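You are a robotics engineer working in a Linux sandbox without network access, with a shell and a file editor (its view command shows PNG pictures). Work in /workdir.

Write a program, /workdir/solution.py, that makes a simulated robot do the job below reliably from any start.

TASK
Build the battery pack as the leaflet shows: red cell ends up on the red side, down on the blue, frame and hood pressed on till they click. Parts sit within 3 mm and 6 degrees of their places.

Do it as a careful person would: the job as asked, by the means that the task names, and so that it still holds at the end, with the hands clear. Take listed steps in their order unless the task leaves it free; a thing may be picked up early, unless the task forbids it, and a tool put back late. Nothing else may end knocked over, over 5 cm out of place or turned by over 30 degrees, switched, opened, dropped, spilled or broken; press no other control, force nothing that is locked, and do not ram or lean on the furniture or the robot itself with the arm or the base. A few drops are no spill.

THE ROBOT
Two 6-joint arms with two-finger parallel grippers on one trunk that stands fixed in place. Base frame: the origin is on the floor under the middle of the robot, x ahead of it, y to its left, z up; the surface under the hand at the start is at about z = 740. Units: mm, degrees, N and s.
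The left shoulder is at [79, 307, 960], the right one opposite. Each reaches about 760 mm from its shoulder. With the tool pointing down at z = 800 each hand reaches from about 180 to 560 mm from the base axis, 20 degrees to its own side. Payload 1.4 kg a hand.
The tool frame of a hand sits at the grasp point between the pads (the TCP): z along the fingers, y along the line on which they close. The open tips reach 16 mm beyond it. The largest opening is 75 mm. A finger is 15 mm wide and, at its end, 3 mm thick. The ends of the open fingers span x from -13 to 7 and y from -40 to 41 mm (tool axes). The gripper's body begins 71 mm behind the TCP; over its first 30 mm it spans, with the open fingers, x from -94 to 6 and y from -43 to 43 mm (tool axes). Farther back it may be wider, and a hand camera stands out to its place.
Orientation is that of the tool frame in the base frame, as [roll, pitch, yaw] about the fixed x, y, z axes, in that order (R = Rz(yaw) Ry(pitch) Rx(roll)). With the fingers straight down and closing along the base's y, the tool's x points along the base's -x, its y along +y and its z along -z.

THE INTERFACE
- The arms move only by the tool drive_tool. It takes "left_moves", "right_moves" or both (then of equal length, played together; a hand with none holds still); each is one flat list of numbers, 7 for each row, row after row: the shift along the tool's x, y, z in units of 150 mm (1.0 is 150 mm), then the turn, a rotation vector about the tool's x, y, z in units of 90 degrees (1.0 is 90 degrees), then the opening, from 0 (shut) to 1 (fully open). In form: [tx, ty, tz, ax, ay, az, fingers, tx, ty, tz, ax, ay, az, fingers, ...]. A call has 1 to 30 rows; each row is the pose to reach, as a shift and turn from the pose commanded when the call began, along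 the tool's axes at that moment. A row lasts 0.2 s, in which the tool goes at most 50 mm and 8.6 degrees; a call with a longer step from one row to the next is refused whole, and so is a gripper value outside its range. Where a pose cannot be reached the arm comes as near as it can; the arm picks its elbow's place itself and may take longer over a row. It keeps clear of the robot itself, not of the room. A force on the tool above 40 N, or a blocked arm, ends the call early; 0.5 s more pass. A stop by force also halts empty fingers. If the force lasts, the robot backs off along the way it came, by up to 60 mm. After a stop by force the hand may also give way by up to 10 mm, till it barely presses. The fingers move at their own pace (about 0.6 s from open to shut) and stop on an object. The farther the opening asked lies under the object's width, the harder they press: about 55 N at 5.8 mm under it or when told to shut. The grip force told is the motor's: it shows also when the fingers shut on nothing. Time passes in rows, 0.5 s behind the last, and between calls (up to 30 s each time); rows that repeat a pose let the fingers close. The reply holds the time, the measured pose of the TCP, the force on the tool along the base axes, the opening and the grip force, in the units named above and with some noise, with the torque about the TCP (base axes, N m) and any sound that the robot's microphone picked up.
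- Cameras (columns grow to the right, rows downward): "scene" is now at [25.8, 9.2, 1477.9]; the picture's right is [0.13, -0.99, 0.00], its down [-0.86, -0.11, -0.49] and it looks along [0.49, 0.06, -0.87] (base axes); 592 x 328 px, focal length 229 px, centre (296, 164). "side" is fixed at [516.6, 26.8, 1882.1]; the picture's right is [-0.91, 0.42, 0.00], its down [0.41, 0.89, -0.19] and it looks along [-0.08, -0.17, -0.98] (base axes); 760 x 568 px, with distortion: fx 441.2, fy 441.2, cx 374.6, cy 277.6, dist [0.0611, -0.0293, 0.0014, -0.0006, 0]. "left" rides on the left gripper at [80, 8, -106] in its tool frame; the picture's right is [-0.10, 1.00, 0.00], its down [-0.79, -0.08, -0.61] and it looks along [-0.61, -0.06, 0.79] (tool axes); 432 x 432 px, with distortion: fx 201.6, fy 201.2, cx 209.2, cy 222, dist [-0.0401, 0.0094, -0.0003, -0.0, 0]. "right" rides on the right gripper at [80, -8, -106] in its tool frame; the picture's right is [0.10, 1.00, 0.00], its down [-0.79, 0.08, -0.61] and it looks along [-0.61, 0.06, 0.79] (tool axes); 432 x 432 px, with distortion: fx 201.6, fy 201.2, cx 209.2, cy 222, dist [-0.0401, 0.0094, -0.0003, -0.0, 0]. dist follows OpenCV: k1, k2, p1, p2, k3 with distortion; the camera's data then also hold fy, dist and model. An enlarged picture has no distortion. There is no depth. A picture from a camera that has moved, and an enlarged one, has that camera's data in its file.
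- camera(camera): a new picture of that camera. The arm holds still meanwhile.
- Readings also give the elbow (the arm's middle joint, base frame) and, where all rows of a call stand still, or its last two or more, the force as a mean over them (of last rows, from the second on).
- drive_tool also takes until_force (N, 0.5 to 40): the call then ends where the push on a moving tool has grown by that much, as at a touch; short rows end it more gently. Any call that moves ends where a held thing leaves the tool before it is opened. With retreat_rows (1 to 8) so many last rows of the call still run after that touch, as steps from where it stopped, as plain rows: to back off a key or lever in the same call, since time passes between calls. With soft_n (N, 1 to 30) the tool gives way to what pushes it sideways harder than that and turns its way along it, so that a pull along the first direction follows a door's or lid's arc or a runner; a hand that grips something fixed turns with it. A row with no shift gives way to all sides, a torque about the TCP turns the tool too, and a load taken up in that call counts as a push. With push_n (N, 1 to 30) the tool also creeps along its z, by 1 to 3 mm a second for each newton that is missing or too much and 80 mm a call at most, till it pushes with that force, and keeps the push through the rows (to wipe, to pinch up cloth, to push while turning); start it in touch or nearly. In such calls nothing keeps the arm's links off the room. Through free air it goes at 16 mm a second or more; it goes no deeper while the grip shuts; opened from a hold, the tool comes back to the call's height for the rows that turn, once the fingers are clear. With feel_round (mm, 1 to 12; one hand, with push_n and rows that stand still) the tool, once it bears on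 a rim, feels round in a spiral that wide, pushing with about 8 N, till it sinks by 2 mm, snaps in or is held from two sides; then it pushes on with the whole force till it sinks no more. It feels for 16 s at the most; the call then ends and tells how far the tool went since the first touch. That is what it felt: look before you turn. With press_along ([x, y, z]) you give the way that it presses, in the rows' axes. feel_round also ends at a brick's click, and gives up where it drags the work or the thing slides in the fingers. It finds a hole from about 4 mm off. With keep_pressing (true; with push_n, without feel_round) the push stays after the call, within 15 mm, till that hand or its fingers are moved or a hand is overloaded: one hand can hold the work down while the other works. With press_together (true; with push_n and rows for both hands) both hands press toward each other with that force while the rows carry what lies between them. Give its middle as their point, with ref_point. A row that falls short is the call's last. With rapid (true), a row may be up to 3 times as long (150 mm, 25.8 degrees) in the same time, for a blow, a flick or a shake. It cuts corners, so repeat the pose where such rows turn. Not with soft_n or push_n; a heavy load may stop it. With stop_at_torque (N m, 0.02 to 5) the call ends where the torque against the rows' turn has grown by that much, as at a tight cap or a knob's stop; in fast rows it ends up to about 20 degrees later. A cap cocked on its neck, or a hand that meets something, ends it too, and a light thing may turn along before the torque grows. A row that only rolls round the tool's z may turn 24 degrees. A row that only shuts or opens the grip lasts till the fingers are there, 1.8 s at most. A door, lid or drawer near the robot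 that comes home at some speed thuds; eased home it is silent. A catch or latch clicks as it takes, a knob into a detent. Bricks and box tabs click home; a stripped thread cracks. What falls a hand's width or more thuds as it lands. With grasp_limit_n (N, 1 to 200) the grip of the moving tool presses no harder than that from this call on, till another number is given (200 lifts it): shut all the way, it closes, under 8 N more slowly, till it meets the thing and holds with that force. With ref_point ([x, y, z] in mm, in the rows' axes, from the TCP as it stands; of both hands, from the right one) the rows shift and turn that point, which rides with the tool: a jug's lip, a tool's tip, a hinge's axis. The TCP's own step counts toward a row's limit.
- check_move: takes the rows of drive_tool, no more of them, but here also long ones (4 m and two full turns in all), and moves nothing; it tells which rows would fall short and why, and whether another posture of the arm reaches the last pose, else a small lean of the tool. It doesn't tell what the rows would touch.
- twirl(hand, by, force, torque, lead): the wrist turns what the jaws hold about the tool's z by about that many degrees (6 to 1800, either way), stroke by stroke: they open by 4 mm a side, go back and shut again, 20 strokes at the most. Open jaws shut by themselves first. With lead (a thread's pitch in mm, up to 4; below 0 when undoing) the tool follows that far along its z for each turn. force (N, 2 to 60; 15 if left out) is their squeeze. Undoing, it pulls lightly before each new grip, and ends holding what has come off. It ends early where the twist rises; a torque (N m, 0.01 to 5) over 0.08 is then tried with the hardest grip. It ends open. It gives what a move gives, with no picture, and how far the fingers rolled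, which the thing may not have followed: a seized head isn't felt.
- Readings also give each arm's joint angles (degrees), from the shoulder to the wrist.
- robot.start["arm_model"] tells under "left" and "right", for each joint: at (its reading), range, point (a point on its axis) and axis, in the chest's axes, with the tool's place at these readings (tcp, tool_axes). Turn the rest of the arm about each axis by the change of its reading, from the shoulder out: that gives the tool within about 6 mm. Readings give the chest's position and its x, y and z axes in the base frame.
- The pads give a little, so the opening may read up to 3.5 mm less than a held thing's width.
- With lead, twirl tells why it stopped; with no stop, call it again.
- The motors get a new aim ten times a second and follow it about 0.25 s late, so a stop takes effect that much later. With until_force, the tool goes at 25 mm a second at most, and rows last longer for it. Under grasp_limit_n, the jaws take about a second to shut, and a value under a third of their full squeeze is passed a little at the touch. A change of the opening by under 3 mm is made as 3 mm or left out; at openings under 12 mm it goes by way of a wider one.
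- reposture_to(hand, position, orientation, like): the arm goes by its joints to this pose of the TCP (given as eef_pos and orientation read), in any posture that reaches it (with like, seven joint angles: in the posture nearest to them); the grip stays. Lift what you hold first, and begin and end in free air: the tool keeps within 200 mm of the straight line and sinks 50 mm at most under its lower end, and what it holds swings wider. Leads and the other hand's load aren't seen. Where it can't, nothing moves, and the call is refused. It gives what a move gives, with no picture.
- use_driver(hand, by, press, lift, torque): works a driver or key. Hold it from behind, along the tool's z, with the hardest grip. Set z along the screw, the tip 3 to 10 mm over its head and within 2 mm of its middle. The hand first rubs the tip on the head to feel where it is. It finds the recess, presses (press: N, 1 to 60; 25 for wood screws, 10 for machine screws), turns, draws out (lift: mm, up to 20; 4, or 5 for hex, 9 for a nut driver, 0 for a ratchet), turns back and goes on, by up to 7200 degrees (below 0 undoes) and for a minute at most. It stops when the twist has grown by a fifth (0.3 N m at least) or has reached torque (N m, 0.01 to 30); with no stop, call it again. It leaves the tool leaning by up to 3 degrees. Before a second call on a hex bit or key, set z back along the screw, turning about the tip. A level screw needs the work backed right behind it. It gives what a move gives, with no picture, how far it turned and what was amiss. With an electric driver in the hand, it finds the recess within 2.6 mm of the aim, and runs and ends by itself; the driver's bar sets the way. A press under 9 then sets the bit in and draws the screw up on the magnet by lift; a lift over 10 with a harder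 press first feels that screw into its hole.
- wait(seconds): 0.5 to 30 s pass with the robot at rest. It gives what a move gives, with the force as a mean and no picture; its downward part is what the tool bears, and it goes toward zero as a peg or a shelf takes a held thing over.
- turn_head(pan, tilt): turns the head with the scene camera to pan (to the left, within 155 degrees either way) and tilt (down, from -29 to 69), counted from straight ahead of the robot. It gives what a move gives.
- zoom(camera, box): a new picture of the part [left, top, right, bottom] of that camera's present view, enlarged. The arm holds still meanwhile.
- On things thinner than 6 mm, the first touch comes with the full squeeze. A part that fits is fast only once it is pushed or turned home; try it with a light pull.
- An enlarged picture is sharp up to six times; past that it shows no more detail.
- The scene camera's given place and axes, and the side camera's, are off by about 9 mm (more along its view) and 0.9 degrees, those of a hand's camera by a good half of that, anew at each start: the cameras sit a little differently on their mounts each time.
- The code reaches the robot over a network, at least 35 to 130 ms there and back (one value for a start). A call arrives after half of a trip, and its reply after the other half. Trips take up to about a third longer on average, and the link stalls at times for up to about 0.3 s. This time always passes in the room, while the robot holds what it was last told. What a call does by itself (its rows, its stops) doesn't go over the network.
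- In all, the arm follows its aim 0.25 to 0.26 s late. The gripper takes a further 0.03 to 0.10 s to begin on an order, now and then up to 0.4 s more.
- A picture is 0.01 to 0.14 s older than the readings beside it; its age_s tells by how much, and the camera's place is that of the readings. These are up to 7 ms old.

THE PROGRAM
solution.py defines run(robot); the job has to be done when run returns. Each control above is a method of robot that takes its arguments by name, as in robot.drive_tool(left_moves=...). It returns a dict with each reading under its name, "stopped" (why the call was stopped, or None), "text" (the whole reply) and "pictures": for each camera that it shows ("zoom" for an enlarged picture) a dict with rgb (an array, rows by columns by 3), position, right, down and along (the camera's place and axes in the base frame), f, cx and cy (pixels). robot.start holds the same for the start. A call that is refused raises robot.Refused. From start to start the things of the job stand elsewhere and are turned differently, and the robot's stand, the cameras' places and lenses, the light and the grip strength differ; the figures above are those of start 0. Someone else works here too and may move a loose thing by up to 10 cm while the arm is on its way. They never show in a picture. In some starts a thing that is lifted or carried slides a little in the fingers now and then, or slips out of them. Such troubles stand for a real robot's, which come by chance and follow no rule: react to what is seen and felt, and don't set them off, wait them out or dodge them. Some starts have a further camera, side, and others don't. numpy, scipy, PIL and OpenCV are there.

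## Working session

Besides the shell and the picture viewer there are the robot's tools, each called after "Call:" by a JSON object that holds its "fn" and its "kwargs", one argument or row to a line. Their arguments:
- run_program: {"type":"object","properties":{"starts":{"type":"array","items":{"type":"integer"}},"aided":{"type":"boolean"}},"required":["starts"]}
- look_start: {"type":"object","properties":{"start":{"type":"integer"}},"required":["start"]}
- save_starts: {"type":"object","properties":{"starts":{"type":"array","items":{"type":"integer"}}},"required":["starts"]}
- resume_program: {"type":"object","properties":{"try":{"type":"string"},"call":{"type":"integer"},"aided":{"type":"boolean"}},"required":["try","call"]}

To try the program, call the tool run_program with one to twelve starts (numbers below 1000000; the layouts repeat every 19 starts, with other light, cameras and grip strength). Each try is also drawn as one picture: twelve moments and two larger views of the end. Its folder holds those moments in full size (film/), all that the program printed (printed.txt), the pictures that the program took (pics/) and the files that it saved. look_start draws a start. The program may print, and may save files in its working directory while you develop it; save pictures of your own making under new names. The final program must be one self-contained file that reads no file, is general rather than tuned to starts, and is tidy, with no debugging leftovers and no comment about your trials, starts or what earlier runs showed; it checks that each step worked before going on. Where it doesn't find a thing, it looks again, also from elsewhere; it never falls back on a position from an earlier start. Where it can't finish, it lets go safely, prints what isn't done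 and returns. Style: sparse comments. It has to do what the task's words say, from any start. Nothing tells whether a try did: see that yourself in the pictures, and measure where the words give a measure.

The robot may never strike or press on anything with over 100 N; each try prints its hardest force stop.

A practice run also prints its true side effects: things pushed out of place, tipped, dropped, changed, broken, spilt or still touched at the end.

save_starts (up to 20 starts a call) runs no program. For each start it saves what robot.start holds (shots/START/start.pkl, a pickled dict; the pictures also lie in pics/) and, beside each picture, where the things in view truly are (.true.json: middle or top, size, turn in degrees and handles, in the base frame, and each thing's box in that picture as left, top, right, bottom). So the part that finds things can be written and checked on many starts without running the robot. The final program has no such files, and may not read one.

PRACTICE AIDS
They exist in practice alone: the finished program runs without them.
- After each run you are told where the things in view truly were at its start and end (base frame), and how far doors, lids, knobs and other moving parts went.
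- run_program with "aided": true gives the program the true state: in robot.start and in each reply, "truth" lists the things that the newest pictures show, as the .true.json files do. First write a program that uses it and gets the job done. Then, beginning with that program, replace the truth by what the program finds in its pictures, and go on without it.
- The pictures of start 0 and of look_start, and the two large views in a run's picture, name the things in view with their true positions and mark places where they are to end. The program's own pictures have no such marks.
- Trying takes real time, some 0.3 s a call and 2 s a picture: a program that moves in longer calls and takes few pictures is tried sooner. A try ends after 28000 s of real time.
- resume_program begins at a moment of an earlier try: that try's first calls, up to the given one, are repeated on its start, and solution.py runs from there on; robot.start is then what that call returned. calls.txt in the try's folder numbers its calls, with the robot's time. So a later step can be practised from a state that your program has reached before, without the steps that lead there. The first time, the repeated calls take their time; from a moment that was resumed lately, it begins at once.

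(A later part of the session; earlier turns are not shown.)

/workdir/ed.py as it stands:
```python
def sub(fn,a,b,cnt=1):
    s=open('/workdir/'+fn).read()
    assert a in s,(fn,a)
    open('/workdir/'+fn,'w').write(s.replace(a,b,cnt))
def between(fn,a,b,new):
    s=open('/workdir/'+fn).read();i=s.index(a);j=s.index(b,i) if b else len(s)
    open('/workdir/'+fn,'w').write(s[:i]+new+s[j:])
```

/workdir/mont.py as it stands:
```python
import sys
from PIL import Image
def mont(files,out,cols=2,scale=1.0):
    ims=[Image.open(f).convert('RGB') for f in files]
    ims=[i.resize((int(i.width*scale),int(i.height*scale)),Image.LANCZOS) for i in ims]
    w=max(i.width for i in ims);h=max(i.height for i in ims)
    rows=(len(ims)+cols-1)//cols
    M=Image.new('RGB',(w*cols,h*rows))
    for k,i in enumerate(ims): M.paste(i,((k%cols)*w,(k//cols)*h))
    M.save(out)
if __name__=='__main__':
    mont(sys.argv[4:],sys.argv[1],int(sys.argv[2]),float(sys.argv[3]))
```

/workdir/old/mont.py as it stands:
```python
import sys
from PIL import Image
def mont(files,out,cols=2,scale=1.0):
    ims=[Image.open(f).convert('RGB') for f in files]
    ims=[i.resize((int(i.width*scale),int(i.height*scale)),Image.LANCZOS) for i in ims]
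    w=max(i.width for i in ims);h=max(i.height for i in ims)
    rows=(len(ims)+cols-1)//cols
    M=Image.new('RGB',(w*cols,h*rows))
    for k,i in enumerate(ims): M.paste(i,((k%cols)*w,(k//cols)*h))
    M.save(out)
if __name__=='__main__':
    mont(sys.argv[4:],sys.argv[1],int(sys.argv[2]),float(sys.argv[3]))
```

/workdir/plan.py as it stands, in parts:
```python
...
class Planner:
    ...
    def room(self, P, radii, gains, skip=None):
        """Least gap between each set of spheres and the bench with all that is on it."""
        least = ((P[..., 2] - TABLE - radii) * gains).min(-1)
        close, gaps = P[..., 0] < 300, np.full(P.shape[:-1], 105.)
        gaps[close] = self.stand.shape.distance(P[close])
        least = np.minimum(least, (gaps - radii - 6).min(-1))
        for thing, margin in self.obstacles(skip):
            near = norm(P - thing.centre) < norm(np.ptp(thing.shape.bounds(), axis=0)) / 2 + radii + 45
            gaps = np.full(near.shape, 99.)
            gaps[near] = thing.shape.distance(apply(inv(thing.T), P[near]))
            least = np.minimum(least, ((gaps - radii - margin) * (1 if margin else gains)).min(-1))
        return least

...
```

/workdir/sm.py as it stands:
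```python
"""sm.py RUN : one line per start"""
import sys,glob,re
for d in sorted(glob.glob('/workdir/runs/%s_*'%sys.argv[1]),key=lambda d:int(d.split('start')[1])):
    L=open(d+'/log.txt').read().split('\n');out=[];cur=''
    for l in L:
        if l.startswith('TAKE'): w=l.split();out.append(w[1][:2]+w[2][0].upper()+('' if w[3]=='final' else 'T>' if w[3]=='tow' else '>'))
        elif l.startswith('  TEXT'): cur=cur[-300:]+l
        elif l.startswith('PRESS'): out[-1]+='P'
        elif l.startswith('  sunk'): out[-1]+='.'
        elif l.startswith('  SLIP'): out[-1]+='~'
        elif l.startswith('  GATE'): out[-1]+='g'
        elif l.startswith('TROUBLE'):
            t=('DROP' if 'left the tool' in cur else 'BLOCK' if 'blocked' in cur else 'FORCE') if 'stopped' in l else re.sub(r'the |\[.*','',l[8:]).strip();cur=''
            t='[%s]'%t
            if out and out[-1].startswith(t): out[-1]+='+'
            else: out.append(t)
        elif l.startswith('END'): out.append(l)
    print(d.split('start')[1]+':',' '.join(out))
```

Call:
{"fn": "run_program", "kwargs": {
  "starts": [44,49,33,34,35,36,37,39]
}}

```text
start 44: the program ran to its end; ended at 1105 s after 594 calls; force stops 0; side effects: none; picture: runs/031_start44/film.png
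truly, at the start (base frame, mm): green pack cell middle [573.0, 174.0, 775.0], turned 70.0 degrees; green pack cell middle [441.0, 166.0, 775.0], turned 174.0 degrees; green pack cell middle [390.0, 401.0, 775.0], turned -165.0 degrees; green pack cell middle [544.0, 307.0, 779.0], turned -102.0 degrees; green pack cell middle [506.0, 366.0, 779.0], turned -102.0 degrees; green pack cell middle [565.0, 404.0, 779.0], turned -102.0 degrees; red bus bar middle [464.0, 36.0, 754.0], turned -171.0 degrees; blue bus bar middle [348.0, -388.0, 754.0], turned -91.0 degrees; green circuit board middle [630.0, -274.0, 749.0], turned -55.0 degrees; white spacer frame middle [507.0, -224.0, 749.0], turned 141.0 degrees; clear pack hood middle [759.0, -329.0, 773.0], turned 21.0 degrees; thing middle [569.0, -545.0, 779.0], turned -90.0 degrees; yellow cell holder middle [530.0, 361.0, 751.0], turned -102.0 degrees
truly, at the end (base frame, mm): green pack cell middle [573.0, 174.0, 775.0], turned 70.0 degrees; green pack cell middle [440.0, 166.0, 775.0], turned 175.0 degrees; green pack cell middle [390.0, 401.0, 775.0], turned -165.0 degrees; green pack cell middle [590.0, -50.0, 756.0], turned 3.0 degrees; green pack cell middle [453.0, 100.0, 779.0], turned -145.0 degrees; green pack cell middle [486.0, 115.0, 779.0], turned -167.0 degrees; red bus bar middle [464.0, 36.0, 754.0], turned -171.0 degrees; blue bus bar middle [348.0, -388.0, 754.0], turned -91.0 degrees; green circuit board middle [630.0, -274.0, 749.0], turned -55.0 degrees; white spacer frame middle [507.0, -224.0, 749.0], turned 141.0 degrees; clear pack hood middle [759.0, -329.0, 773.0], turned 21.0 degrees
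Not done: cell with its red end down, cell with its red end down, cell with its red end up, cell with its red end up, cell with its red end up, frame, blue bus bar, red bus bar, circuit board, hood

start 49: the program ran to its end; ended at 817 s after 530 calls; force stops 0; side effects: none; picture: runs/031_start49/film.png
truly, at the start (base frame, mm): green pack cell middle [351.0, -31.0, 775.0], turned 24.0 degrees; green pack cell middle [639.0, 47.0, 775.0], turned 121.0 degrees; green pack cell middle [562.0, 160.0, 775.0], turned -179.0 degrees; green pack cell middle [504.0, 139.0, 779.0], turned -88.0 degrees; green pack cell middle [452.0, 187.0, 779.0], turned -88.0 degrees; green pack cell middle [500.0, 239.0, 779.0], turned -88.0 degrees; red bus bar middle [779.0, -210.0, 754.0], turned -179.0 degrees; blue bus bar middle [383.0, -342.0, 754.0], turned 68.0 degrees; green circuit board middle [491.0, -60.0, 749.0], turned 131.0 degrees; white spacer frame middle [531.0, -264.0, 749.0], turned -58.0 degrees; clear pack hood middle [505.0, -411.0, 773.0], turned -22.0 degrees; thing middle [571.0, 515.0, 778.0], turned -90.0 degrees; pack base middle [630.0, -90.0, 781.0], turned -90.0 degrees; yellow cell holder middle [477.0, 188.0, 751.0], turned -88.0 degrees
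truly, at the end (base frame, mm): green pack cell middle [617.0, -116.0, 789.0], turned 3.0 degrees; green pack cell middle [617.0, -89.0, 789.0], turned 101.0 degrees; green pack cell middle [617.0, -64.0, 789.0], turned 161.0 degrees; green pack cell middle [643.0, -116.0, 789.0], turned -106.0 degrees; green pack cell middle [643.0, -90.0, 789.0], turned -119.0 degrees; green pack cell middle [643.0, -64.0, 789.0], turned -106.0 degrees; red bus bar middle [779.0, -210.0, 754.0], turned -179.0 degrees; blue bus bar middle [643.0, -90.0, 838.0], turned -91.0 degrees; green circuit board middle [491.0, -60.0, 749.0], turned 131.0 degrees; white spacer frame middle [630.0, -90.0, 822.0], turned -90.0 degrees; clear pack hood middle [505.0, -411.0, 773.0], turned -22.0 degrees
Not done: red bus bar, circuit board, hood

start 33: the program ran to its end; ended at 1744 s after 954 calls; force stops 0; side effects: none; picture: runs/031_start33/film.png
truly, at the start (base frame, mm): green pack cell middle [528.0, 654.0, 775.0], turned -154.0 degrees; green pack cell middle [516.0, 372.0, 775.0], turned 18.0 degrees; green pack cell middle [406.0, 261.0, 775.0], turned -151.0 degrees; green pack cell middle [428.0, 398.0, 779.0], turned -87.0 degrees; green pack cell middle [376.0, 446.0, 779.0], turned -87.0 degrees; green pack cell middle [423.0, 498.0, 779.0], turned -87.0 degrees; red bus bar middle [458.0, -92.0, 754.0], turned 68.0 degrees; blue bus bar middle [402.0, 161.0, 754.0], turned 95.0 degrees; green circuit board middle [499.0, 69.0, 749.0], turned -23.0 degrees; white spacer frame middle [538.0, -87.0, 749.0], turned -97.0 degrees; clear pack hood middle [739.0, -105.0, 773.0], turned -34.0 degrees; yellow cell holder middle [401.0, 447.0, 751.0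], turned -87.0 degrees
truly, at the end (base frame, mm): green pack cell middle [617.0, 234.0, 789.0], turned 156.0 degrees; green pack cell middle [616.0, 260.0, 789.0], turned 11.0 degrees; green pack cell middle [617.0, 286.0, 789.0], turned -142.0 degrees; green pack cell middle [643.0, 234.0, 789.0], turned -117.0 degrees; green pack cell middle [643.0, 286.0, 789.0], turned -106.0 degrees; green pack cell middle [643.0, 260.0, 789.0], turned -125.0 degrees; red bus bar middle [616.0, 260.0, 838.0], turned -90.0 degrees; blue bus bar middle [642.0, 260.0, 838.0], turned -90.0 degrees; green circuit board middle [628.0, 260.0, 842.0], turned -90.0 degrees; white spacer frame middle [630.0, 260.0, 822.0], turned -90.0 degrees; clear pack hood middle [450.0, 124.0, 790.0], turned 60.0 degrees
Not done: hood

start 34: the program ran to its end; ended at 587 s after 329 calls; force stops 0; side effects: tp red is still touched; picture: runs/031_start34/film.png
truly, at the start (base frame, mm): green pack cell middle [671.0, 223.0, 775.0], turned -95.0 degrees; green pack cell middle [615.0, 352.0, 775.0], turned -135.0 degrees; green pack cell middle [359.0, 362.0, 775.0], turned 93.0 degrees; green pack cell middle [526.0, 289.0, 779.0], turned -98.0 degrees; green pack cell middle [483.0, 345.0, 779.0], turned -98.0 degrees; green pack cell middle [540.0, 388.0, 779.0], turned -98.0 degrees; red bus bar middle [414.0, -347.0, 754.0], turned -61.0 degrees; blue bus bar middle [394.0, -82.0, 754.0], turned -5.0 degrees; green circuit board middle [489.0, 135.0, 749.0], turned -141.0 degrees; white spacer frame middle [535.0, -107.0, 749.0], turned -142.0 degrees; clear pack hood middle [553.0, -250.0, 773.0], turned -48.0 degrees; yellow cell holder middle [508.0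, 342.0, 751.0], turned -98.0 degrees; thing middle [571.0, 665.0, 778.0], turned -90.0 degrees
truly, at the end (base frame, mm): green pack cell middle [617.0, 34.0, 789.0], turned -102.0 degrees; green pack cell middle [617.0, 60.0, 789.0], turned -165.0 degrees; green pack cell middle [617.0, 86.0, 789.0], turned 46.0 degrees; green pack cell middle [643.0, 35.0, 789.0], turned -124.0 degrees; green pack cell middle [643.0, 86.0, 789.0], turned -145.0 degrees; green pack cell middle [643.0, 60.0, 789.0], turned -144.0 degrees; red bus bar middle [617.0, 62.0, 862.0], turned -87.0 degrees; blue bus bar middle [643.0, 61.0, 838.0], turned -90.0 degrees; green circuit board middle [489.0, 135.0, 749.0], turned -141.0 degrees; white spacer frame middle [630.0, 60.0, 822.0], turned -90.0 degrees; clear pack hood middle [553.0, -250.0, 773.0], turned -48.0 degrees; pack base middle [630.0, 60.0, 781.0], turned -90.0 degrees; battery pack leaflet middle [805.0, 74.0, 873.0], turned -93.0 degrees; yellow cell holder middle [508.0, 342.0, 751.0], turned -98.0 degrees
Setback: a pose is out of the reach of the right arm
Not done: red bus bar, circuit board, hood

start 35: the program ran to its end; ended at 2238 s after 1203 calls; force stops 0; side effects: none; picture: runs/031_start35/film.png
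truly, at the start (base frame, mm): green pack cell middle [399.0, 304.0, 775.0], turned -75.0 degrees; green pack cell middle [427.0, 19.0, 775.0], turned 3.0 degrees; green pack cell middle [450.0, -63.0, 775.0], turned -168.0 degrees; green pack cell middle [618.0, 187.0, 779.0], turned -67.0 degrees; green pack cell middle [552.0, 213.0, 779.0], turned -67.0 degrees; green pack cell middle [578.0, 279.0, 779.0], turned -67.0 degrees; red bus bar middle [437.0, -468.0, 754.0], turned 68.0 degrees; blue bus bar middle [398.0, -294.0, 754.0], turned 86.0 degrees; green circuit board middle [314.0, -45.0, 749.0], turned 83.0 degrees; white spacer frame middle [534.0, -278.0, 749.0], turned -86.0 degrees; clear pack hood middle [663.0, -275.0, 773.0], turned 9.0 degrees; thing middle [521.0, 565.0, 778.0], turned -90.0 degrees; pack base middle [580.0, -40.0, 781.0], turned -90.0 degrees; thing middle [627.0, 565.0, 778.0], turned -90.0 degrees; yellow cell holder middle [575.0, 223.0, 751.0], turned -67.0 degrees
truly, at the end (base frame, mm): green pack cell middle [567.0, -40.0, 789.0], turned -104.0 degrees; green pack cell middle [567.0, -66.0, 789.0], turned -16.0 degrees; green pack cell middle [567.0, -14.0, 789.0], turned -167.0 degrees; green pack cell middle [593.0, -66.0, 789.0], turned -85.0 degrees; green pack cell middle [593.0, -40.0, 789.0], turned -76.0 degrees; green pack cell middle [593.0, -14.0, 789.0], turned -102.0 degrees; red bus bar middle [567.0, -40.0, 838.0], turned -90.0 degrees; blue bus bar middle [592.0, -40.0, 838.0], turned -90.0 degrees; green circuit board middle [580.0, -40.0, 842.0], turned -89.0 degrees; white spacer frame middle [580.0, -40.0, 822.0], turned -90.0 degrees; clear pack hood middle [395.0, 70.0, 773.0], turned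 -30.0 degrees
Not done: hood

start 36: the program ran to its end; ended at 1681 s after 940 calls; force stops 0; side effects: none; picture: runs/031_start36/film.png
truly, at the start (base frame, mm): green pack cell middle [520.0, 97.0, 775.0], turned -70.0 degrees; green pack cell middle [518.0, 197.0, 775.0], turned -157.0 degrees; green pack cell middle [540.0, -17.0, 775.0], turned -53.0 degrees; green pack cell middle [582.0, 299.0, 779.0], turned -75.0 degrees; green pack cell middle [521.0, 334.0, 779.0], turned -75.0 degrees; green pack cell middle [556.0, 395.0, 779.0], turned -75.0 degrees; red bus bar middle [404.0, -360.0, 754.0], turned -142.0 degrees; blue bus bar middle [495.0, -65.0, 754.0], turned 9.0 degrees; green circuit board middle [437.0, 41.0, 749.0], turned -104.0 degrees; white spacer frame middle [416.0, -208.0, 749.0], turned -7.0 degrees; clear pack hood middle [652.0, -211.0, 773.0], turned -111.0 degrees; yellow cell holder middle [545.0, 341.0, 751.0], turned -75.0 degrees; thing middle [571.0, 665.0, 778.0], turned -90.0 degrees; pack base middle [630.0, 60.0, 781.0], turned -90.0 degrees
truly, at the end (base frame, mm): green pack cell middle [617.0, 60.0, 789.0], turned -74.0 degrees; green pack cell middle [617.0, 34.0, 789.0], turned -176.0 degrees; green pack cell middle [617.0, 86.0, 789.0], turned -44.0 degrees; green pack cell middle [643.0, 34.0, 789.0], turned -101.0 degrees; green pack cell middle [643.0, 61.0, 789.0], turned -101.0 degrees; green pack cell middle [642.0, 86.0, 789.0], turned -105.0 degrees; red bus bar middle [617.0, 60.0, 838.0], turned -91.0 degrees; blue bus bar middle [642.0, 60.0, 838.0], turned -90.0 degrees; green circuit board middle [629.0, 61.0, 842.0], turned -90.0 degrees; white spacer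 frame middle [630.0, 60.0, 822.0], turned 90.0 degrees; clear pack hood middle [428.0, 182.0, 773.0], turned 165.0 degrees
Not done: hood

start 37: the program ran to its end; ended at 1869 s after 985 calls; force stops 0; side effects: none; picture: runs/031_start37/film.png
truly, at the start (base frame, mm): green pack cell middle [517.0, 149.0, 775.0], turned 120.0 degrees; green pack cell middle [606.0, 273.0, 775.0], turned -102.0 degrees; green pack cell middle [410.0, 202.0, 775.0], turned -2.0 degrees; green pack cell middle [484.0, 305.0, 779.0], turned -69.0 degrees; green pack cell middle [419.0, 334.0, 779.0], turned -69.0 degrees; green pack cell middle [448.0, 399.0, 779.0], turned -69.0 degrees; red bus bar middle [560.0, -198.0, 754.0], turned -32.0 degrees; blue bus bar middle [467.0, 69.0, 754.0], turned 79.0 degrees; green circuit board middle [375.0, 55.0, 749.0], turned 120.0 degrees; white spacer frame middle [368.0, -119.0, 749.0], turned -165.0 degrees; clear pack hood middle [668.0, -365.0, 773.0], turned -34.0 degrees; yellow cell holder middle [443.0, 343.0, 751.0], turned -69.0 degrees; pack base middle [630.0, 60.0, 781.0], turned -90.0 degrees
truly, at the end (base frame, mm): green pack cell middle [616.0, 35.0, 789.0], turned 89.0 degrees; green pack cell middle [617.0, 61.0, 789.0], turned -122.0 degrees; green pack cell middle [617.0, 87.0, 789.0], turned -10.0 degrees; green pack cell middle [643.0, 61.0, 789.0], turned -78.0 degrees; green pack cell middle [643.0, 87.0, 789.0], turned -101.0 degrees; green pack cell middle [643.0, 34.0, 789.0], turned -91.0 degrees; red bus bar middle [616.0, 61.0, 838.0], turned -91.0 degrees; blue bus bar middle [642.0, 61.0, 838.0], turned -91.0 degrees; green circuit board middle [629.0, 61.0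, 842.0], turned -91.0 degrees; white spacer frame middle [630.0, 61.0, 822.0], turned -91.0 degrees; clear pack hood middle [422.0, 96.0, 773.0], turned -29.0 degrees
Not done: hood

start 39: the program ran to its end; ended at 1182 s after 624 calls; force stops 0; side effects: none; picture: runs/031_start39/film.png
truly, at the start (base frame, mm): green pack cell middle [473.0, 95.0, 775.0], turned -139.0 degrees; green pack cell middle [627.0, 187.0, 775.0], turned -171.0 degrees; green pack cell middle [333.0, -35.0, 775.0], turned 83.0 degrees; green pack cell middle [441.0, 266.0, 779.0], turned -70.0 degrees; green pack cell middle [377.0, 296.0, 779.0], turned -70.0 degrees; green pack cell middle [407.0, 360.0, 779.0], turned -70.0 degrees; red bus bar middle [471.0, -81.0, 754.0], turned -29.0 degrees; blue bus bar middle [641.0, -379.0, 754.0], turned 163.0 degrees; green circuit board middle [579.0, -251.0, 749.0], turned -173.0 degrees; white spacer frame middle [264.0, -144.0, 749.0], turned 89.0 degrees; clear pack hood middle [449.0, -201.0, 773.0], turned 154.0 degrees; yellow cell holder middle [401.0, 304.0, 751.0], turned -70.0 degrees; pack base middle [580.0, 10.0, 781.0], turned -90.0 degrees; thing middle [519.0, -595.0, 779.0], turned -90.0 degrees; thing middle [627.0, -595.0, 779.0], turned -90.0 degrees
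truly, at the end (base frame, mm): green pack cell middle [566.0, 10.0, 789.0], turned -139.0 degrees; green pack cell middle [566.0, -16.0, 789.0], turned 169.0 degrees; green pack cell middle [567.0, 36.0, 789.0], turned 103.0 degrees; green pack cell middle [592.0, 10.0, 789.0], turned -101.0 degrees; green pack cell middle [593.0, 36.0, 789.0], turned -91.0 degrees; green pack cell middle [592.0, -16.0, 789.0], turned -101.0 degrees; red bus bar middle [566.0, 11.0, 838.0], turned -89.0 degrees; blue bus bar middle [592.0, 11.0, 838.0], turned -89.0 degrees; green circuit board middle [580.0, 12.0, 842.0], turned -90.0 degrees; white spacer frame middle [580.0, 10.0, 822.0], turned 91.0 degrees; clear pack hood middle [399.0, -67.0, 773.0], turned -151.0 degrees
Not done: hood
```

```bash
cd /workdir; python3 sm.py 031 | cut -c1-900
```

```text
33: miL. miL. miL. plL. plL. plL. frL.P blL> blL. reR> reL. boL. hoRT> hoL [base is not seen] hoL [base is not seen] hoL [base is not seen] hoL [base is not seen] hoL [base is not seen] hoL [base is not seen] hoL [base is not seen] hoL [base is not seen] hoL [base is not seen] hoL [base is not seen] hoL [base is not seen] hoL [base is not seen] hoL [base is not seen] END 1 [1743.9] 1100.06
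34: miL. miL.. miL. plL. plL. plL. frL.P blL. reR [red bus bar has shifted too far in fingers] [a pose is out of reach of right arm]++++++++++++ END 3 [586.8] 377.86
35: miL. miL. miL. plL. plR. plR. frR..P blR> blR. reR~~~.~.~~~.... [red bus bar does not go in]~ reR. boR> [circuit board is not where it was] boL> boR. hoRT> hoL~ [base is not seen]~ hoL [base is not seen] hoL [base is not seen] hoL [base is not seen] hoL~ [base is not seen]~ hoL [base is not seen] hoL [base is not seen] hoL [base is not seen] hoL [base is not seen] hoL [base is not seen] hoL [base is not seen] hoL~ [base is not seen]~ hoL [base is not seen] END 1 [2238.2] 1411.18
36: miL. miL. miL.~ plL. plL. plL. frL.P blR. reR. boL. hoR>~~ hoL [base is not seen] hoL [base is not seen] hoL [base is not seen] hoL [base is not seen] hoL [base is not seen] hoL [base is not seen] hoL [base is not seen] hoL [base is not seen] hoL [base is not seen] hoL [base is not seen] hoL [base is not seen] hoL [base is not seen] hoL [base is not seen] END 1 [1681.1] 1051.17
37: miL. miL. miL. plL. plL. plL~. frL.P blL> [DROP] blL. reR~ [something is in way of right hand] reL.. boL> boL. hoRT> hoL [base is not seen] hoL~ [base is not seen] hoL [base is not seen] hoL [base is not seen] hoL [base is not seen] hoL [base is not seen] hoL~ [base is not seen] hoL [base is not seen] [DROP] hoR>~ hoL [base is not seen] hoL [base is not seen] hoL [base is not seen] END 1 [1869.4] 1198.48
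39: miL. miL. miL. plL. plL. plL. frL.P blR. reL. boR. hoR [base is not seen] hoR [fingers missed hood] hoR [hood is not where it was] hoR [hood is not where it was] hoR [hood is not where it was] hoR [hood is not where it was] hoR [hood is not where it was] hoR [hood is not where it was] hoR [hood is not where it was] hoR [hood is not where it was] hoR [hood is not where it was] hoR [hood is not where it was] hoR [hood is not where it was] hoR [hood is not where it was] END 1 [1182.2] 776.04
44: miL. miL.g~ [base is not seen]~ miL [base is not seen] miR [base is not seen] miL [base is not seen] miR [base is not seen]~ miR [cell with its red end down is not where it was] miR [cell with its red end down is not where it was] miR [base is not seen] miL [DROP] miL [cell with its red end down is not where it was] miL [cell with its red end down is not where it was] miL [cell with its red end down is not where it was] miL [cell with its red end down is not where it was] miR [cell with its red end down is not where it was] END 10 [1104.8] 905.96
49: miR. miR. miL. plL. plR. plL. frR.PP blR> blR..... [no grip reaches red bus bar]+++++++++++++ END 3 [691.4] 684.82
```

```bash
cd /workdir && V="offset\|LAG\|  mv " ./lg 031_start33 "INSERT hood" | head -30; echo; V="offset\|LAG\|  mv " ./lg 031_start36 "INSERT hood" | head -16; echo;  V="offset\|LAG\|  mv " ./lg 031_start44 | sed -n 25,75p
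```

```text
INSERT hood q [-5.51 32.04 117.9 -50.56 -5.38 -1.7 ] [811.5]
 see 222 l hood q 0.64 moved [-0.65 -0.02 -0.42 -0.1 0.11 -0.14]
 see 223 l hood q 0.65 moved [-0.28 -0. -0.09 -0.02 0.02 0.12]
TROUBLE the base is not seen [821.1]
 see 224 l hood q 0.68 moved [-0.27 0.16 0.2 -0.14 0.32 -0.22]
 push 1 moved [-1.24 -1.82 0.02] clicks 1
 down [-0.52 -0.79 -1.63 -0. 0.37 -0.38] 43.30
 see 225 l hood q 0.68 moved [-0.01 -0.03 1.68 -0.22 0.05 -0.16]
survey [('holder', [406, 450], 0), ('hood', [427, 178], 90)]
TAKE hood left final q [2.77 45.19 95.38 45.38 19.58 -71.6 ] cost 3.38 [856.5]
 see 226 l hood q 0.62 moved [1.83 2.12 -1.89 0.92 0.51 0.3 ]
 see 227 l hood q 0.65 moved [0.18 1.98 3.94 -0.5 -0.29 0.25]
 see 228 l hood q 0.62 moved [0.23 0.29 0.38 0.01 -0.27 0.18]
 servo [-0.75 0.47 -0.45] 0.30
 see 229 l hood q 0.61 moved [-0.46 -0.22 0.43 -0.04 0.11 0.21]
 servo [-0.18 0.63 0.37] 0.36
 see 230 l hood q 0.64 moved [-0.56 0.25 -2.01 0.38 -0.05 0.1 ]
 servo [0.54 -3.1 2.16] 0.28
 see 231 l hood q 0.64 moved [-0.29 0.19 -0.14 0.02 -0.02 0.21]
 servo [-0.17 -0.55 0.23] 0.98
 gripped 43.30 44.00
 see 232 l hood q 0.62 moved [-0.18 -0.31 0.36 -0.21 -0.04 0.13]
INSERT hood q [-5.06 28.92 109.15 -27.11 -4.07 -2.55] [893.9]
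 see 233 l hood q 0.72 moved [-0.69 -0.35 -0.13 0.05 0.24 0.14]
 see 234 l hood q 0.71 moved [-0.16 -0.03 -0.09 0.09 0.06 0.01]
TROUBLE the base is not seen [902.8]
 see 235 l hood q 0.72 moved [0.08 0.06 -0.12 -0.06 0.47 -0.34]
 push 1 moved [-0.52 -0.74 -0.07] clicks 1
 down [4.67 -0.87 3.1 -0.17 -1.34 0.24] 43.30
 see 236 l hood q 0.73 moved [0.64 -0.23 2.32 -0.71 0.07 -1.3 ]

INSERT hood q [-29.74 43.49 92.45 -30.68 -28.67 -8.23] [691.7]
 see 208 l hood q 0.66 moved [-0.77 0.15 -0.33 0.13 0.72 -1.05]
 see 209 l hood q 0.67 moved [0.07 -0.17 -0.13 -0.12 0.09 -0.8 ]
TROUBLE the base is not seen [701.5]
 see 210 l hood q 0.67 moved [0.26 0.38 0.19 0.2 -0.04 0.31]
 push 1 moved [-0.27 -0.43 -0.05] clicks 1
 down [2.38 -0.69 0.04 -0.2 -0.02 -0.21] 43.40
 see 211 l hood q 0.68 moved [2.81 0.52 0.92 -0.34 0.49 0.38]
survey [('holder', [549, 343], 0), ('hood', [436, 179], 90)]
TAKE hood left final q [0.54 46.33 90.95 45.88 14.13 -75. ] cost 3.75 [734.8]
 see 212 l hood q 0.73 moved [3.23 5.46 -0.11 0.85 -0.38 0.3 ]
 see 213 l hood q 0.70 moved [0.84 1.42 2.85 -0.26 0.72 -0.1 ]
 see 214 l hood q 0.68 moved [0.2 0.45 0.38 -0.05 0.09 -0.17]
 servo [-0.8 0.98 -1.15] 0.06
 see 215 l hood q 0.67 moved [-0.07 0.48 -0.28 -0.03 -0.06 0.13]
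 servo [-0.72 -0.18 -0.1 ] 0.08

 see 17 l base q 0.76 moved [0.43 0.08 0.97 -0.1 -0.15 0.06]
 see 18 l minus q 0.78 moved [-0.74 0.07 0.61 -0.02 -0.67 -0. ]
 servo [1.68 -0.84 3.47] 0.44
 see 19 l base q 0.75 moved [0.3 0.15 0.23 -0.07 -0.04 -0.05]
 see 20 l minus q 0.79 moved [-0.59 -0.07 0.34 -0.23 -0.6 0. ]
 servo [0.11 0.59 0.03] 0.17
 see 21 l base q 0.75 moved [0.77 2.57 -0.92 -0.03 0.46 0.21]
 see 22 l minus q 0.80 moved [-0.43 0.26 -0.58 0.41 2.89 -0. ]
 servo [1.36 1.01 -0.76] 1.09
 see 23 l base q 0.76 moved [0.89 0.1 0.8 -0.11 0.04 -0.01]
 see 24 l minus q 0.78 moved [-0.29 0.35 -0.33 0.5 2.38 -0. ]
 servo [1.94 -0.75 3.47] 1.26
 see 25 l base q 0.77 moved [-0.09 -0.07 0.1 -0.03 0.15 -0.05]
 see 26 l minus q 0.80 moved [0.16 -0.1 -0.25 -0.01 1.61 -0. ]
 servo [0.62 -0.21 3.98] 0.88
 see 27 l base q 0.78 moved [-0.13 0.07 0.28 -0.07 0.11 -0.06]
 see 28 l minus q 0.78 moved [0.51 0.1 -0.17 0.21 0.94 0. ]
 servo [0.9 -1.06 2.97] 1.02
 see 29 l base q 0.79 moved [-0.22 -0.33 -0.29 0.02 0.05 -0.08]
 see 30 l minus q 0.81 moved [0.64 -0.16 -0.13 -0.12 0.55 -0. ]
 servo [0.43 -0.39 1.54] 0.15
 sunk -0.77
 push 1 moved [-2.67 2.85 -4.82] clicks 0
 push 2.50 moved [0.07 -0.59 -4.59] clicks 0
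 see 31 l base q 0.77 moved [-0.87 -0.28 -1.03 -0.15 -0. -0.22]
 see 32 l minus q 0.84 moved [-0.63 0.11 -0.08 0.1 0.94 -0. ]
 inserted [-0.86 0.08 1.06 -0.03 0.68 0.25] [-0.2 0.3 0.4]
 see 33 l base q 0.74 moved [0.32 -0.51 0.68 -0.11 -0.07 -0.15]
 seated 34 minus 0.75 [1.43 -0.87 -0.16 0.14 0.33 -0. ]
TAKE minus left final q [7.95 27.55 129.33 -29.01 -1.62 -1.25] cost 4.32 [145.6]
 see 35 l minus q 0.78 moved [-7.55 0.36 -2.55 0.39 1.17 -0. ]
 see 36 l minus q 0.78 moved [-1.09 0.14 0.58 0.25 0.43 0. ]
 servo [1.49 -0.49 3.62] 0.66
 see 37 l minus q 0.85 moved [-1.11 -1.84 0.07 0.17 1.28 0. ]
 servo [-0.85 -0.76 -0.24] 0.29
 gripped 19.60 21
 see 38 l minus q 0.81 moved [-2.8 0.53 -0.09 -0.07 1.07 -0. ]
INSERT minus q [-25.06 56.13 65.44 5.92 -3.57 -2.75] [162.1]
 see 39 l base q 0.74 moved [0.11 -2.01 1.99 -0.04 -0.01 -0.41]
 see 40 l minus q 0.75 moved [-0.09 -0.05 0.1 -0. 0.1 0. ]
 see 41 l base q 0.74 moved [-0.32 -0.14 -0.02 0.05 0.12 -0.15]
 see 42 l minus q 0.78 moved [0.26 0.04 -0.09 0.11 0.09 0. ]
 servo [0.56 0.43 -2.55] 0.25
 see 43 l base q 0.73 moved [1.6 2.12 0.04 -0.14 -0.39 0.53]
 see 44 l minus q 0.79 moved [-0.03 0.15 -0.06 0.19 0.32 -0. ]
 servo [-0.14 1.07 -1.68] 0.21
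 see 45 l base q 0.74 moved [-0.25 -0.6 -0.42 -0.02 0.02 0.04]
 see 46 l minus q 0.81 moved [-0.19 0.02 0.03 0.09 0.48 0. ]
 servo [-1.19 -0.87 -0.69] 0.34
 see 47 l base q 0.74 moved [0.24 0.64 -0.26 -0.25 -0.08 -0.02]
 see 48 l minus q 0.82 moved [-0.2 0.1 0.07 0.13 0.32 0. ]
```

```bash
cd /workdir && python3 - <<'E'
from ed import *
sub('plan.py',"close, gaps = P[..., 0] < 300, np.full(P.shape[:-1], 105.)","close, gaps = P[..., 0] < 300, np.full(P.shape[:-1], 200.)")
sub('plan.py',"gaps = np.full(near.shape, 99.)","gaps = np.full(near.shape, 200.)")
sub('plan.py',"/ 2 + radii + 45","/ 2 + radii + 52")
E
V="offset\|LAG\|  mv " ./lg 031_start44 | sed -n 76,150p
```

```text
 servo [1.22 -1.4 1.28] 0.78
 see 49 l base q 0.73 moved [0.45 0.23 -0.09 -0.08 -0.01 -0.01]
 see 50 l minus q 0.81 moved [-0. -0.05 -0.04 0.03 0.16 -0. ]
 servo [-0.12 0.68 0.01] 0.52
 sunk -1.01
 push 1 moved [-2.46 1.09 -6.18] clicks 0
 push 2.50 moved [-1.17 -1.32 -7.4 ] clicks 0
 see 51 l base q 0.72 moved [-0.97 -1.43 -0.16 -0.01 0.18 -0.08]
 see 52 l minus q 0.77 moved [-3.39 -0.14 0.86 -0.47 -0.35 0. ]
 inserted [5.8 -0.42 -1.4 -0.48 -1.09 0.06] [-0.9 0. 1. ]
 see 53 l base q 0.25 moved [-1.37 -0.29 -0.07 -1.31 -0.15 1.11]
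 see 54 l minus q 0.66 moved [-0.45 0.46 0.06 0.38 -0.39 0. ]
 see 55 l base q 0.69 moved [0.71 -1.66 8.36 -3.02 -2.98 -0.19]
 GATE 182.47
 see 56 l minus q 0.68 moved [10.28 -1.85 0.32 -1.66 -2.45 -0.1 ]
 SLIP 78.58
TROUBLE the base is not seen [196.9]
 see 57 l minus q 0.82 moved [-7.06 1.7 -0.51 1.55 1.47 0. ]
 SLIP 42.70
 push 1 moved [0.7 0.29 0.24] clicks 0
 down [5.22 0.84 2.97 0.09 -1.28 0. ] 19.60
 see 58 l minus q 0.46 moved [0.01 -0.13 3.29 -0.53 0.37 -0. ]
survey [('red', [469, 38], 0), ('blue', [349, -386], 0), ('board', [627, -276], 0), ('frame', [509, -224], 0), ('plus', [447, 170], 0), ('minus', [551, 306], 0), ('plus',
TAKE minus left final q [1.24 32.2 121.28 -25.63 1.02 0.72] cost 4.58 [232.7]
 see 59 l minus q 0.79 moved [-2.04 -1.92 -2.33 0.34 0.83 0. ]
 see 60 l minus q 0.80 moved [-0.27 0.35 0.81 0.02 0.07 0. ]
 servo [1.36 0.56 4.37] 0.68
 see 61 l minus q 0.79 moved [0.11 0.18 0.57 0.06 -0.09 0. ]
 servo [0.53 -0.01 3.13] 0.59
 see 62 l minus q 0.85 moved [-1.57 2.28 0.1 0.12 0.81 0. ]
 servo [-1.12 1.01 0.64] 0.27
 see 63 l minus q 0.85 moved [-0.79 0.2 0.26 0.25 0.64 0. ]
 servo [-0.07 0.27 1.24] 0.19
 gripped 19.60 21
 see 64 l minus q 0.80 moved [-3.27 0.75 0.18 0.64 0.56 0. ]
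INSERT minus q [-20.91 58.44 60.89 10.25 15.64 11.42] [270.3]
 see 65 l base q 0.28 moved [-15.81 13.16 19.9 1.16 0.03 -0.31]
 see 66 l minus q 0.82 moved [-0.18 0.16 0.02 0.45 0.29 -0. ]
 see 67 l base q 0.28 moved [-5.81 1.22 -1.92 4.19 -1.06 0.28]
 see 68 l minus q 0.82 moved [-0.16 0.04 -0.01 0.19 0.2 -0. ]
TROUBLE the base is not seen [276.2]
 see 69 l minus q 0.81 moved [-0.21 -0.29 0.05 -0.54 -0.18 -0. ]
 push 1 moved [0.51 0.67 0.05] clicks 0
 down [3.69 -0.45 0.28 -0.03 -1.02 -0.02] 19.60
 see 70 l minus q 0.79 moved [0.1 0.26 0.45 -0.24 0.86 0. ]
survey [('minus', [409, 129], 0), ('red', [469, 38], 0), ('blue', [349, -387], 0), ('board', [628, -277], 0), ('frame', [509, -225], 0), ('plus', [447, 169], 0), ('plus',
TAKE minus right final q [49.49 42.19 110.6 -32.81 -0.42 -0.3 ] cost 5.14 [312.9]
 see 71 r minus q 0.74 moved [-4.56 -0.43 2.25 1.05 0.71 -1.34]
 see 72 r minus q 0.78 moved [-0.35 1.43 -0.39 0.28 0.23 -0. ]
 servo [0.15 1.12 -2.25] 0.39
 see 73 r minus q 0.77 moved [-0.03 1.05 -0.03 1.45 -0.6 0. ]
 servo [0.61 -0.56 -0.59] 0.17
 gripped 19.90 21
 see 74 r minus q 0.80 moved [1.56 0.6 0.32 -0.08 -1.22 0. ]
INSERT minus q [28.18 61.35 59.09 1.29 -1.61 -0.4 ] [349.6]
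 see 75 r base q 0.18 moved [-4.21 -6.02 -11.08 0.53 0.77 0.78]
 see 76 r minus q 0.77 moved [0.89 0.18 0.22 0.1 -2.45 -0. ]
 see 77 r base q 0.20 moved [-5.03 -7.11 -10.08 0.52 0.47 0.48]
 see 78 r minus q 0.76 moved [0.39 -0.03 0.18 -0.13 -1.65 0. ]
TROUBLE the base is not seen [355.5]
 see 79 r minus q 0.73 moved [-0.41 0.11 -0. 0.27 0.05 0. ]
 push 1 moved [0.39 0.91 -0.11] clicks 0
 down [0.78 0.54 -3.85 0.29 -0.34 -0.16] 19.90
 see 80 r minus q 0.80 moved [-1.47 0.1 -4.05 -0.36 1.18 -0. ]
survey [('minus', [449, -123], 0), ('red', [467, 36], 0), ('blue', [344, -390], 0), ('board', [626, -278], 0), ('frame', [506, -226], 0), ('plus', [445, 168], 0), ('plus'
TAKE minus left final q [-46.3 45.38 100.9 -22.24 3.11 2.01] cost 4.81 [390.5]
 see 81 l minus q 0.79 moved [-1.42 -4.34 0.76 1.32 1.66 0. ]
 see 82 l minus q 0.72 moved [-0.74 -0.09 -0.48 0. 0.82 0. ]
 servo [-0.76 1.18 -3.09] 0.77
 see 83 l minus q 0.73 moved [-1.32 1.33 1.14 -0.91 -0.1 -0. ]
 servo [-0.42 2.7 0.51] 0.23
 see 84 l minus q 0.75 moved [-0.32 -0.57 1.23 -0.56 0.06 -0. ]
 servo [-0.4 1. 2.29] 0.67
 see 85 l minus q 0.75 moved [0.09 -0.2 0.13 -0.27 0.31 -0. ]
 servo [-0.3 0.45 1.79] 0.78
```

```bash
cd /workdir && ls runs/031_start44/s | sed -n 49,58p; python3 mont.py /tmp/m.png 4 0.6 runs/031_start44/s/0{49,51,52,53,54,55,65,75}_*.jpg
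```

```text
049_base.jpg
050_minus.jpg
051_base.jpg
052_minus.jpg
053_base.jpg
054_minus.jpg
055_base.jpg
056_minus.jpg
057_minus.jpg
058_minus.jpg
```

View /tmp/m.png

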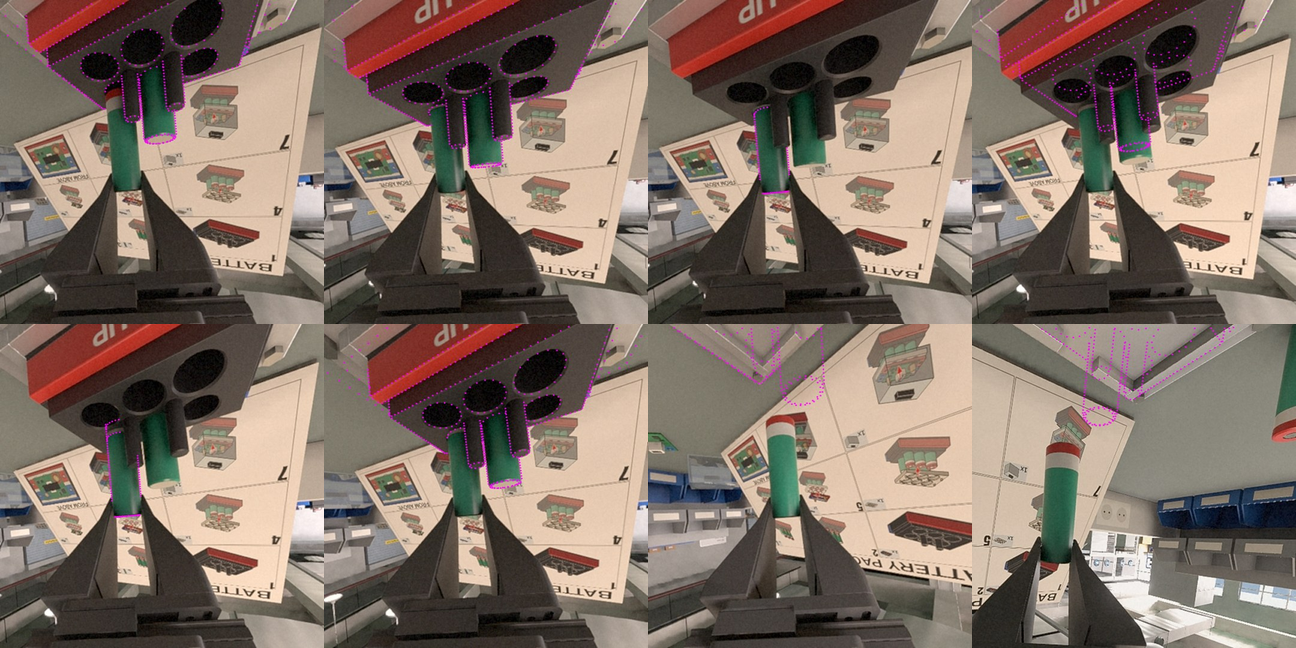

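```bash
cd /workdir; V="offset\|LAG\|  mv " ./lg 031_start34 "TAKE red" | head -30; echo;  V="offset\|LAG\|  mv " ./lg 031_start39 "TAKE hood" | head -64
```

```text
TAKE red right final q [-23.75 29.32 138.35 -11.12 -52.63 -61.31] cost 7.17 [539.7]
 see 184 r red q 0.77 moved [2.57 1.13 -1.77 -0.89 -0.12 0.86]
 see 185 r red q 0.78 moved [0.02 0.15 -0.12 -0.2 -0.3 0.27]
 servo [0.36 -1.35 -0.39] 0.11
 see 186 r red q 0.76 moved [-1.02 -0.93 -0.08 -0.14 -0.51 0.07]
 servo [-0.46 -0.57 0.35] 0.35
 gripped 10.50 12
 see 187 r red q 0.76 moved [7.41 0.7 -2.55 2.9 -9.25 7.22]
INSERT red q [38.87 74.28 27.05 29.77 19.51 14.95] [570.2]
 see 188 r base q 0.71 moved [-2.67 -2.38 0.06 0.02 0.72 -0.21]
 see 189 r red q 0.77 moved [1.07 -0.14 0.94 0.11 -4.85 1.34]
TROUBLE the red bus bar has shifted too far in the fingers [586.8]
TROUBLE a pose is out of the reach of the right arm [586.8]
TROUBLE a pose is out of the reach of the right arm [586.8]
TROUBLE a pose is out of the reach of the right arm [586.8]
TROUBLE a pose is out of the reach of the right arm [586.8]
TROUBLE a pose is out of the reach of the right arm [586.8]
TROUBLE a pose is out of the reach of the right arm [586.8]
TROUBLE a pose is out of the reach of the right arm [586.8]
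TROUBLE a pose is out of the reach of the right arm [586.8]
TROUBLE a pose is out of the reach of the right arm [586.8]
TROUBLE a pose is out of the reach of the right arm [586.8]
TROUBLE a pose is out of the reach of the right arm [586.8]
TROUBLE a pose is out of the reach of the right arm [586.8]
TROUBLE a pose is out of the reach of the right arm [586.8]
END 3 [586.8] 377.86

TAKE hood right final q [23.65 53.76 72.1 57.75 3.28 -41.93] cost 4.49 [611.8]
 see 184 r hood q 0.55 moved [1.95 2.48 0.99 0.9 0.7 -0.24]
 see 185 r hood q 0.72 moved [2. 1.16 -0.21 -0.45 0.53 -0.52]
 see 186 r hood q 0.67 moved [0.12 0.2 0.04 0.12 0.21 -0.17]
 servo [-1.42 -0.11 -0.08] 0.30
 see 187 r hood q 0.62 moved [-0.64 -0.01 0.24 -0.09 -0.56 0.05]
 servo [2.03 1.66 2.06] 0.55
 see 188 r hood q 0.66 moved [0.08 0.49 -0.92 0.07 0.48 -0.46]
 servo [-1.37 -1.6 1.72] 0.29
 see 189 r hood q 0.65 moved [-0.19 -1.87 -0.94 0.28 -0.34 0.14]
 servo [1.63 -2.06 1.65] 0.26
 see 190 r hood q 0.68 moved [0.1 0.12 0.05 -0.01 -0.32 0.04]
 servo [-1.64 0.12 0.06] 1.11
 see 191 r hood q 0.67 moved [0.19 0.19 0. 0.11 -0.14 0.06]
 servo [0.69 0.99 0.86] 0.68
 gripped 43.40 44.00
 see 192 r hood q 0.70 moved [-0.59 0.65 -0.11 0.02 0.15 -0.05]
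INSERT hood q [42.17 42.56 102.97 -48.37 41.97 4.44] [642.5]
 see 193 r hood q 0.65 moved [-0.12 -0.12 -0.28 -0.01 0.09 0.59]
 see 194 r hood q 0.65 moved [-0.07 -0.01 -0.07 0.03 0.07 0.22]
TROUBLE the base is not seen [653.1]
 see 195 r hood q 0.70 moved [-0.08 -0.08 0.21 -0.05 0. -0.1 ]
 push 1 moved [-1. 1.32 0.58] clicks 0
 down [-0.47 -2.57 2. -0.08 -0.21 -0.28] 43.40
 see 196 r hood q 0.77 moved [-0.88 0.32 0.55 -0.07 -0.18 0.12]
survey [('holder', [403, 307], 0), ('hood', [406, -82], 90)]
TAKE hood right final q [10.32 51.48 85.85 52.13 -24.65 68.58] cost 4.20 [692.9]
 see 197 r hood q 0.53 moved [1.65 0.56 -1.4 -0.28 -0.35 0.27]
 see 198 r hood q 0.52 moved [2.33 -2.34 3.67 0.73 -1.08 0.46]
 see 199 r hood q 0.53 moved [0.26 -0.19 0.17 0.01 -0.06 0.05]
 servo [-0.23 -0.26 0.7 ] 0.37
 see 200 r hood q 0.52 moved [-0.14 -0.88 -0.89 -0.21 -0.1 0.22]
 servo [0.19 -0.29 -0.15] 0.25
 see 201 r hood q 0.40 moved [-0.66 0.15 -1.37 -0.35 0.52 -0.04]
 see 202 r hood q 0.51 moved [-0.64 2.16 0.54 -0.28 -2.91 0.06]
 servo [2.64 2.16 2.24] 0.88
 see 203 r hood q 0.40 moved [0.11 -2.52 -1.58 -0.1 1.2 -0.5 ]
 see 204 r hood q 0.42 moved [-0.02 -2.43 -1.54 -0.03 1.29 -0.49]
 servo [0.09 -1.03 -0.83] 1.13
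 gripped 0.00 44.00
TROUBLE the fingers missed the hood [729.7]
survey [('holder', [403, 307], 0), ('hood', [406, -82], 90)]
TAKE hood right final q [16.95 43.23 93.08 45.7 -8.05 77.11] cost 4.21 [745.3]
 see 205 r hood q 0.57 moved [2.42 0.47 -0.75 -0.17 -0.48 0.25]
 see 206 r hood q 0.47 moved [1.44 -2.31 4.1 -0.14 -1.19 1.34]
TROUBLE the hood is not where it was [768.5]
survey [('holder', [403, 307], 0), ('hood', [406, -82], 90)]
TAKE hood right final q [16.99 43.21 93.11 45.68 -8.06 77.17] cost 10.21 [781.0]
 see 207 r hood q 0.55 moved [2.53 0.43 -0.63 -0.16 -0.48 0.2 ]
 see 208 r hood q 0.47 moved [-10.76 -2.71 0.72 0.21 11.28 0.23]
TROUBLE the hood is not where it was [805.2]
survey [('holder', [403, 307], 0), ('hood', [406, -81], 90)]
TAKE hood right final q [9.51 53.17 84.31 53.63 -27.29 67.15] cost 10.33 [817.6]
 see 209 r hood q 0.53 moved [2.37 0.15 -0.07 -0.11 -0.35 0.2 ]
 see 210 r hood q 0.45 moved [1.12 -1.55 2.19 1.43 1.16 2.21]
TROUBLE the hood is not where it was [841.6]
survey [('holder', [403, 307], 0), ('hood', [406, -81], 90)]
TAKE hood right final q [17.04 43.21 93.12 45.66 -8.05 77.2 ] cost 16.21 [854.1]
 see 211 r hood q 0.52 moved [2.5 0.31 0.1 -0.21 -0.44 0.24]
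 see 212 r hood q 0.49 moved [3.17 -2.1 4.19 -0.09 -1.59 1.42]
TROUBLE the hood is not where it was [878.4]
survey [('holder', [403, 307], 0), ('hood', [406, -81], 90)]
TAKE hood right final q [9.53 53.13 84.39 53.55 -27.3 67.24] cost 16.33 [890.9]
 see 213 r hood q 0.53 moved [2.22 0.12 -0.49 -0.3 -0.36 0.26]
```

```bash
cd /workdir && python3 mont.py /tmp/m.png 4 0.6 runs/031_start39/s/{196,197,198,200,203,205,206,208}_*.jpg
```

```text
(no output)
```

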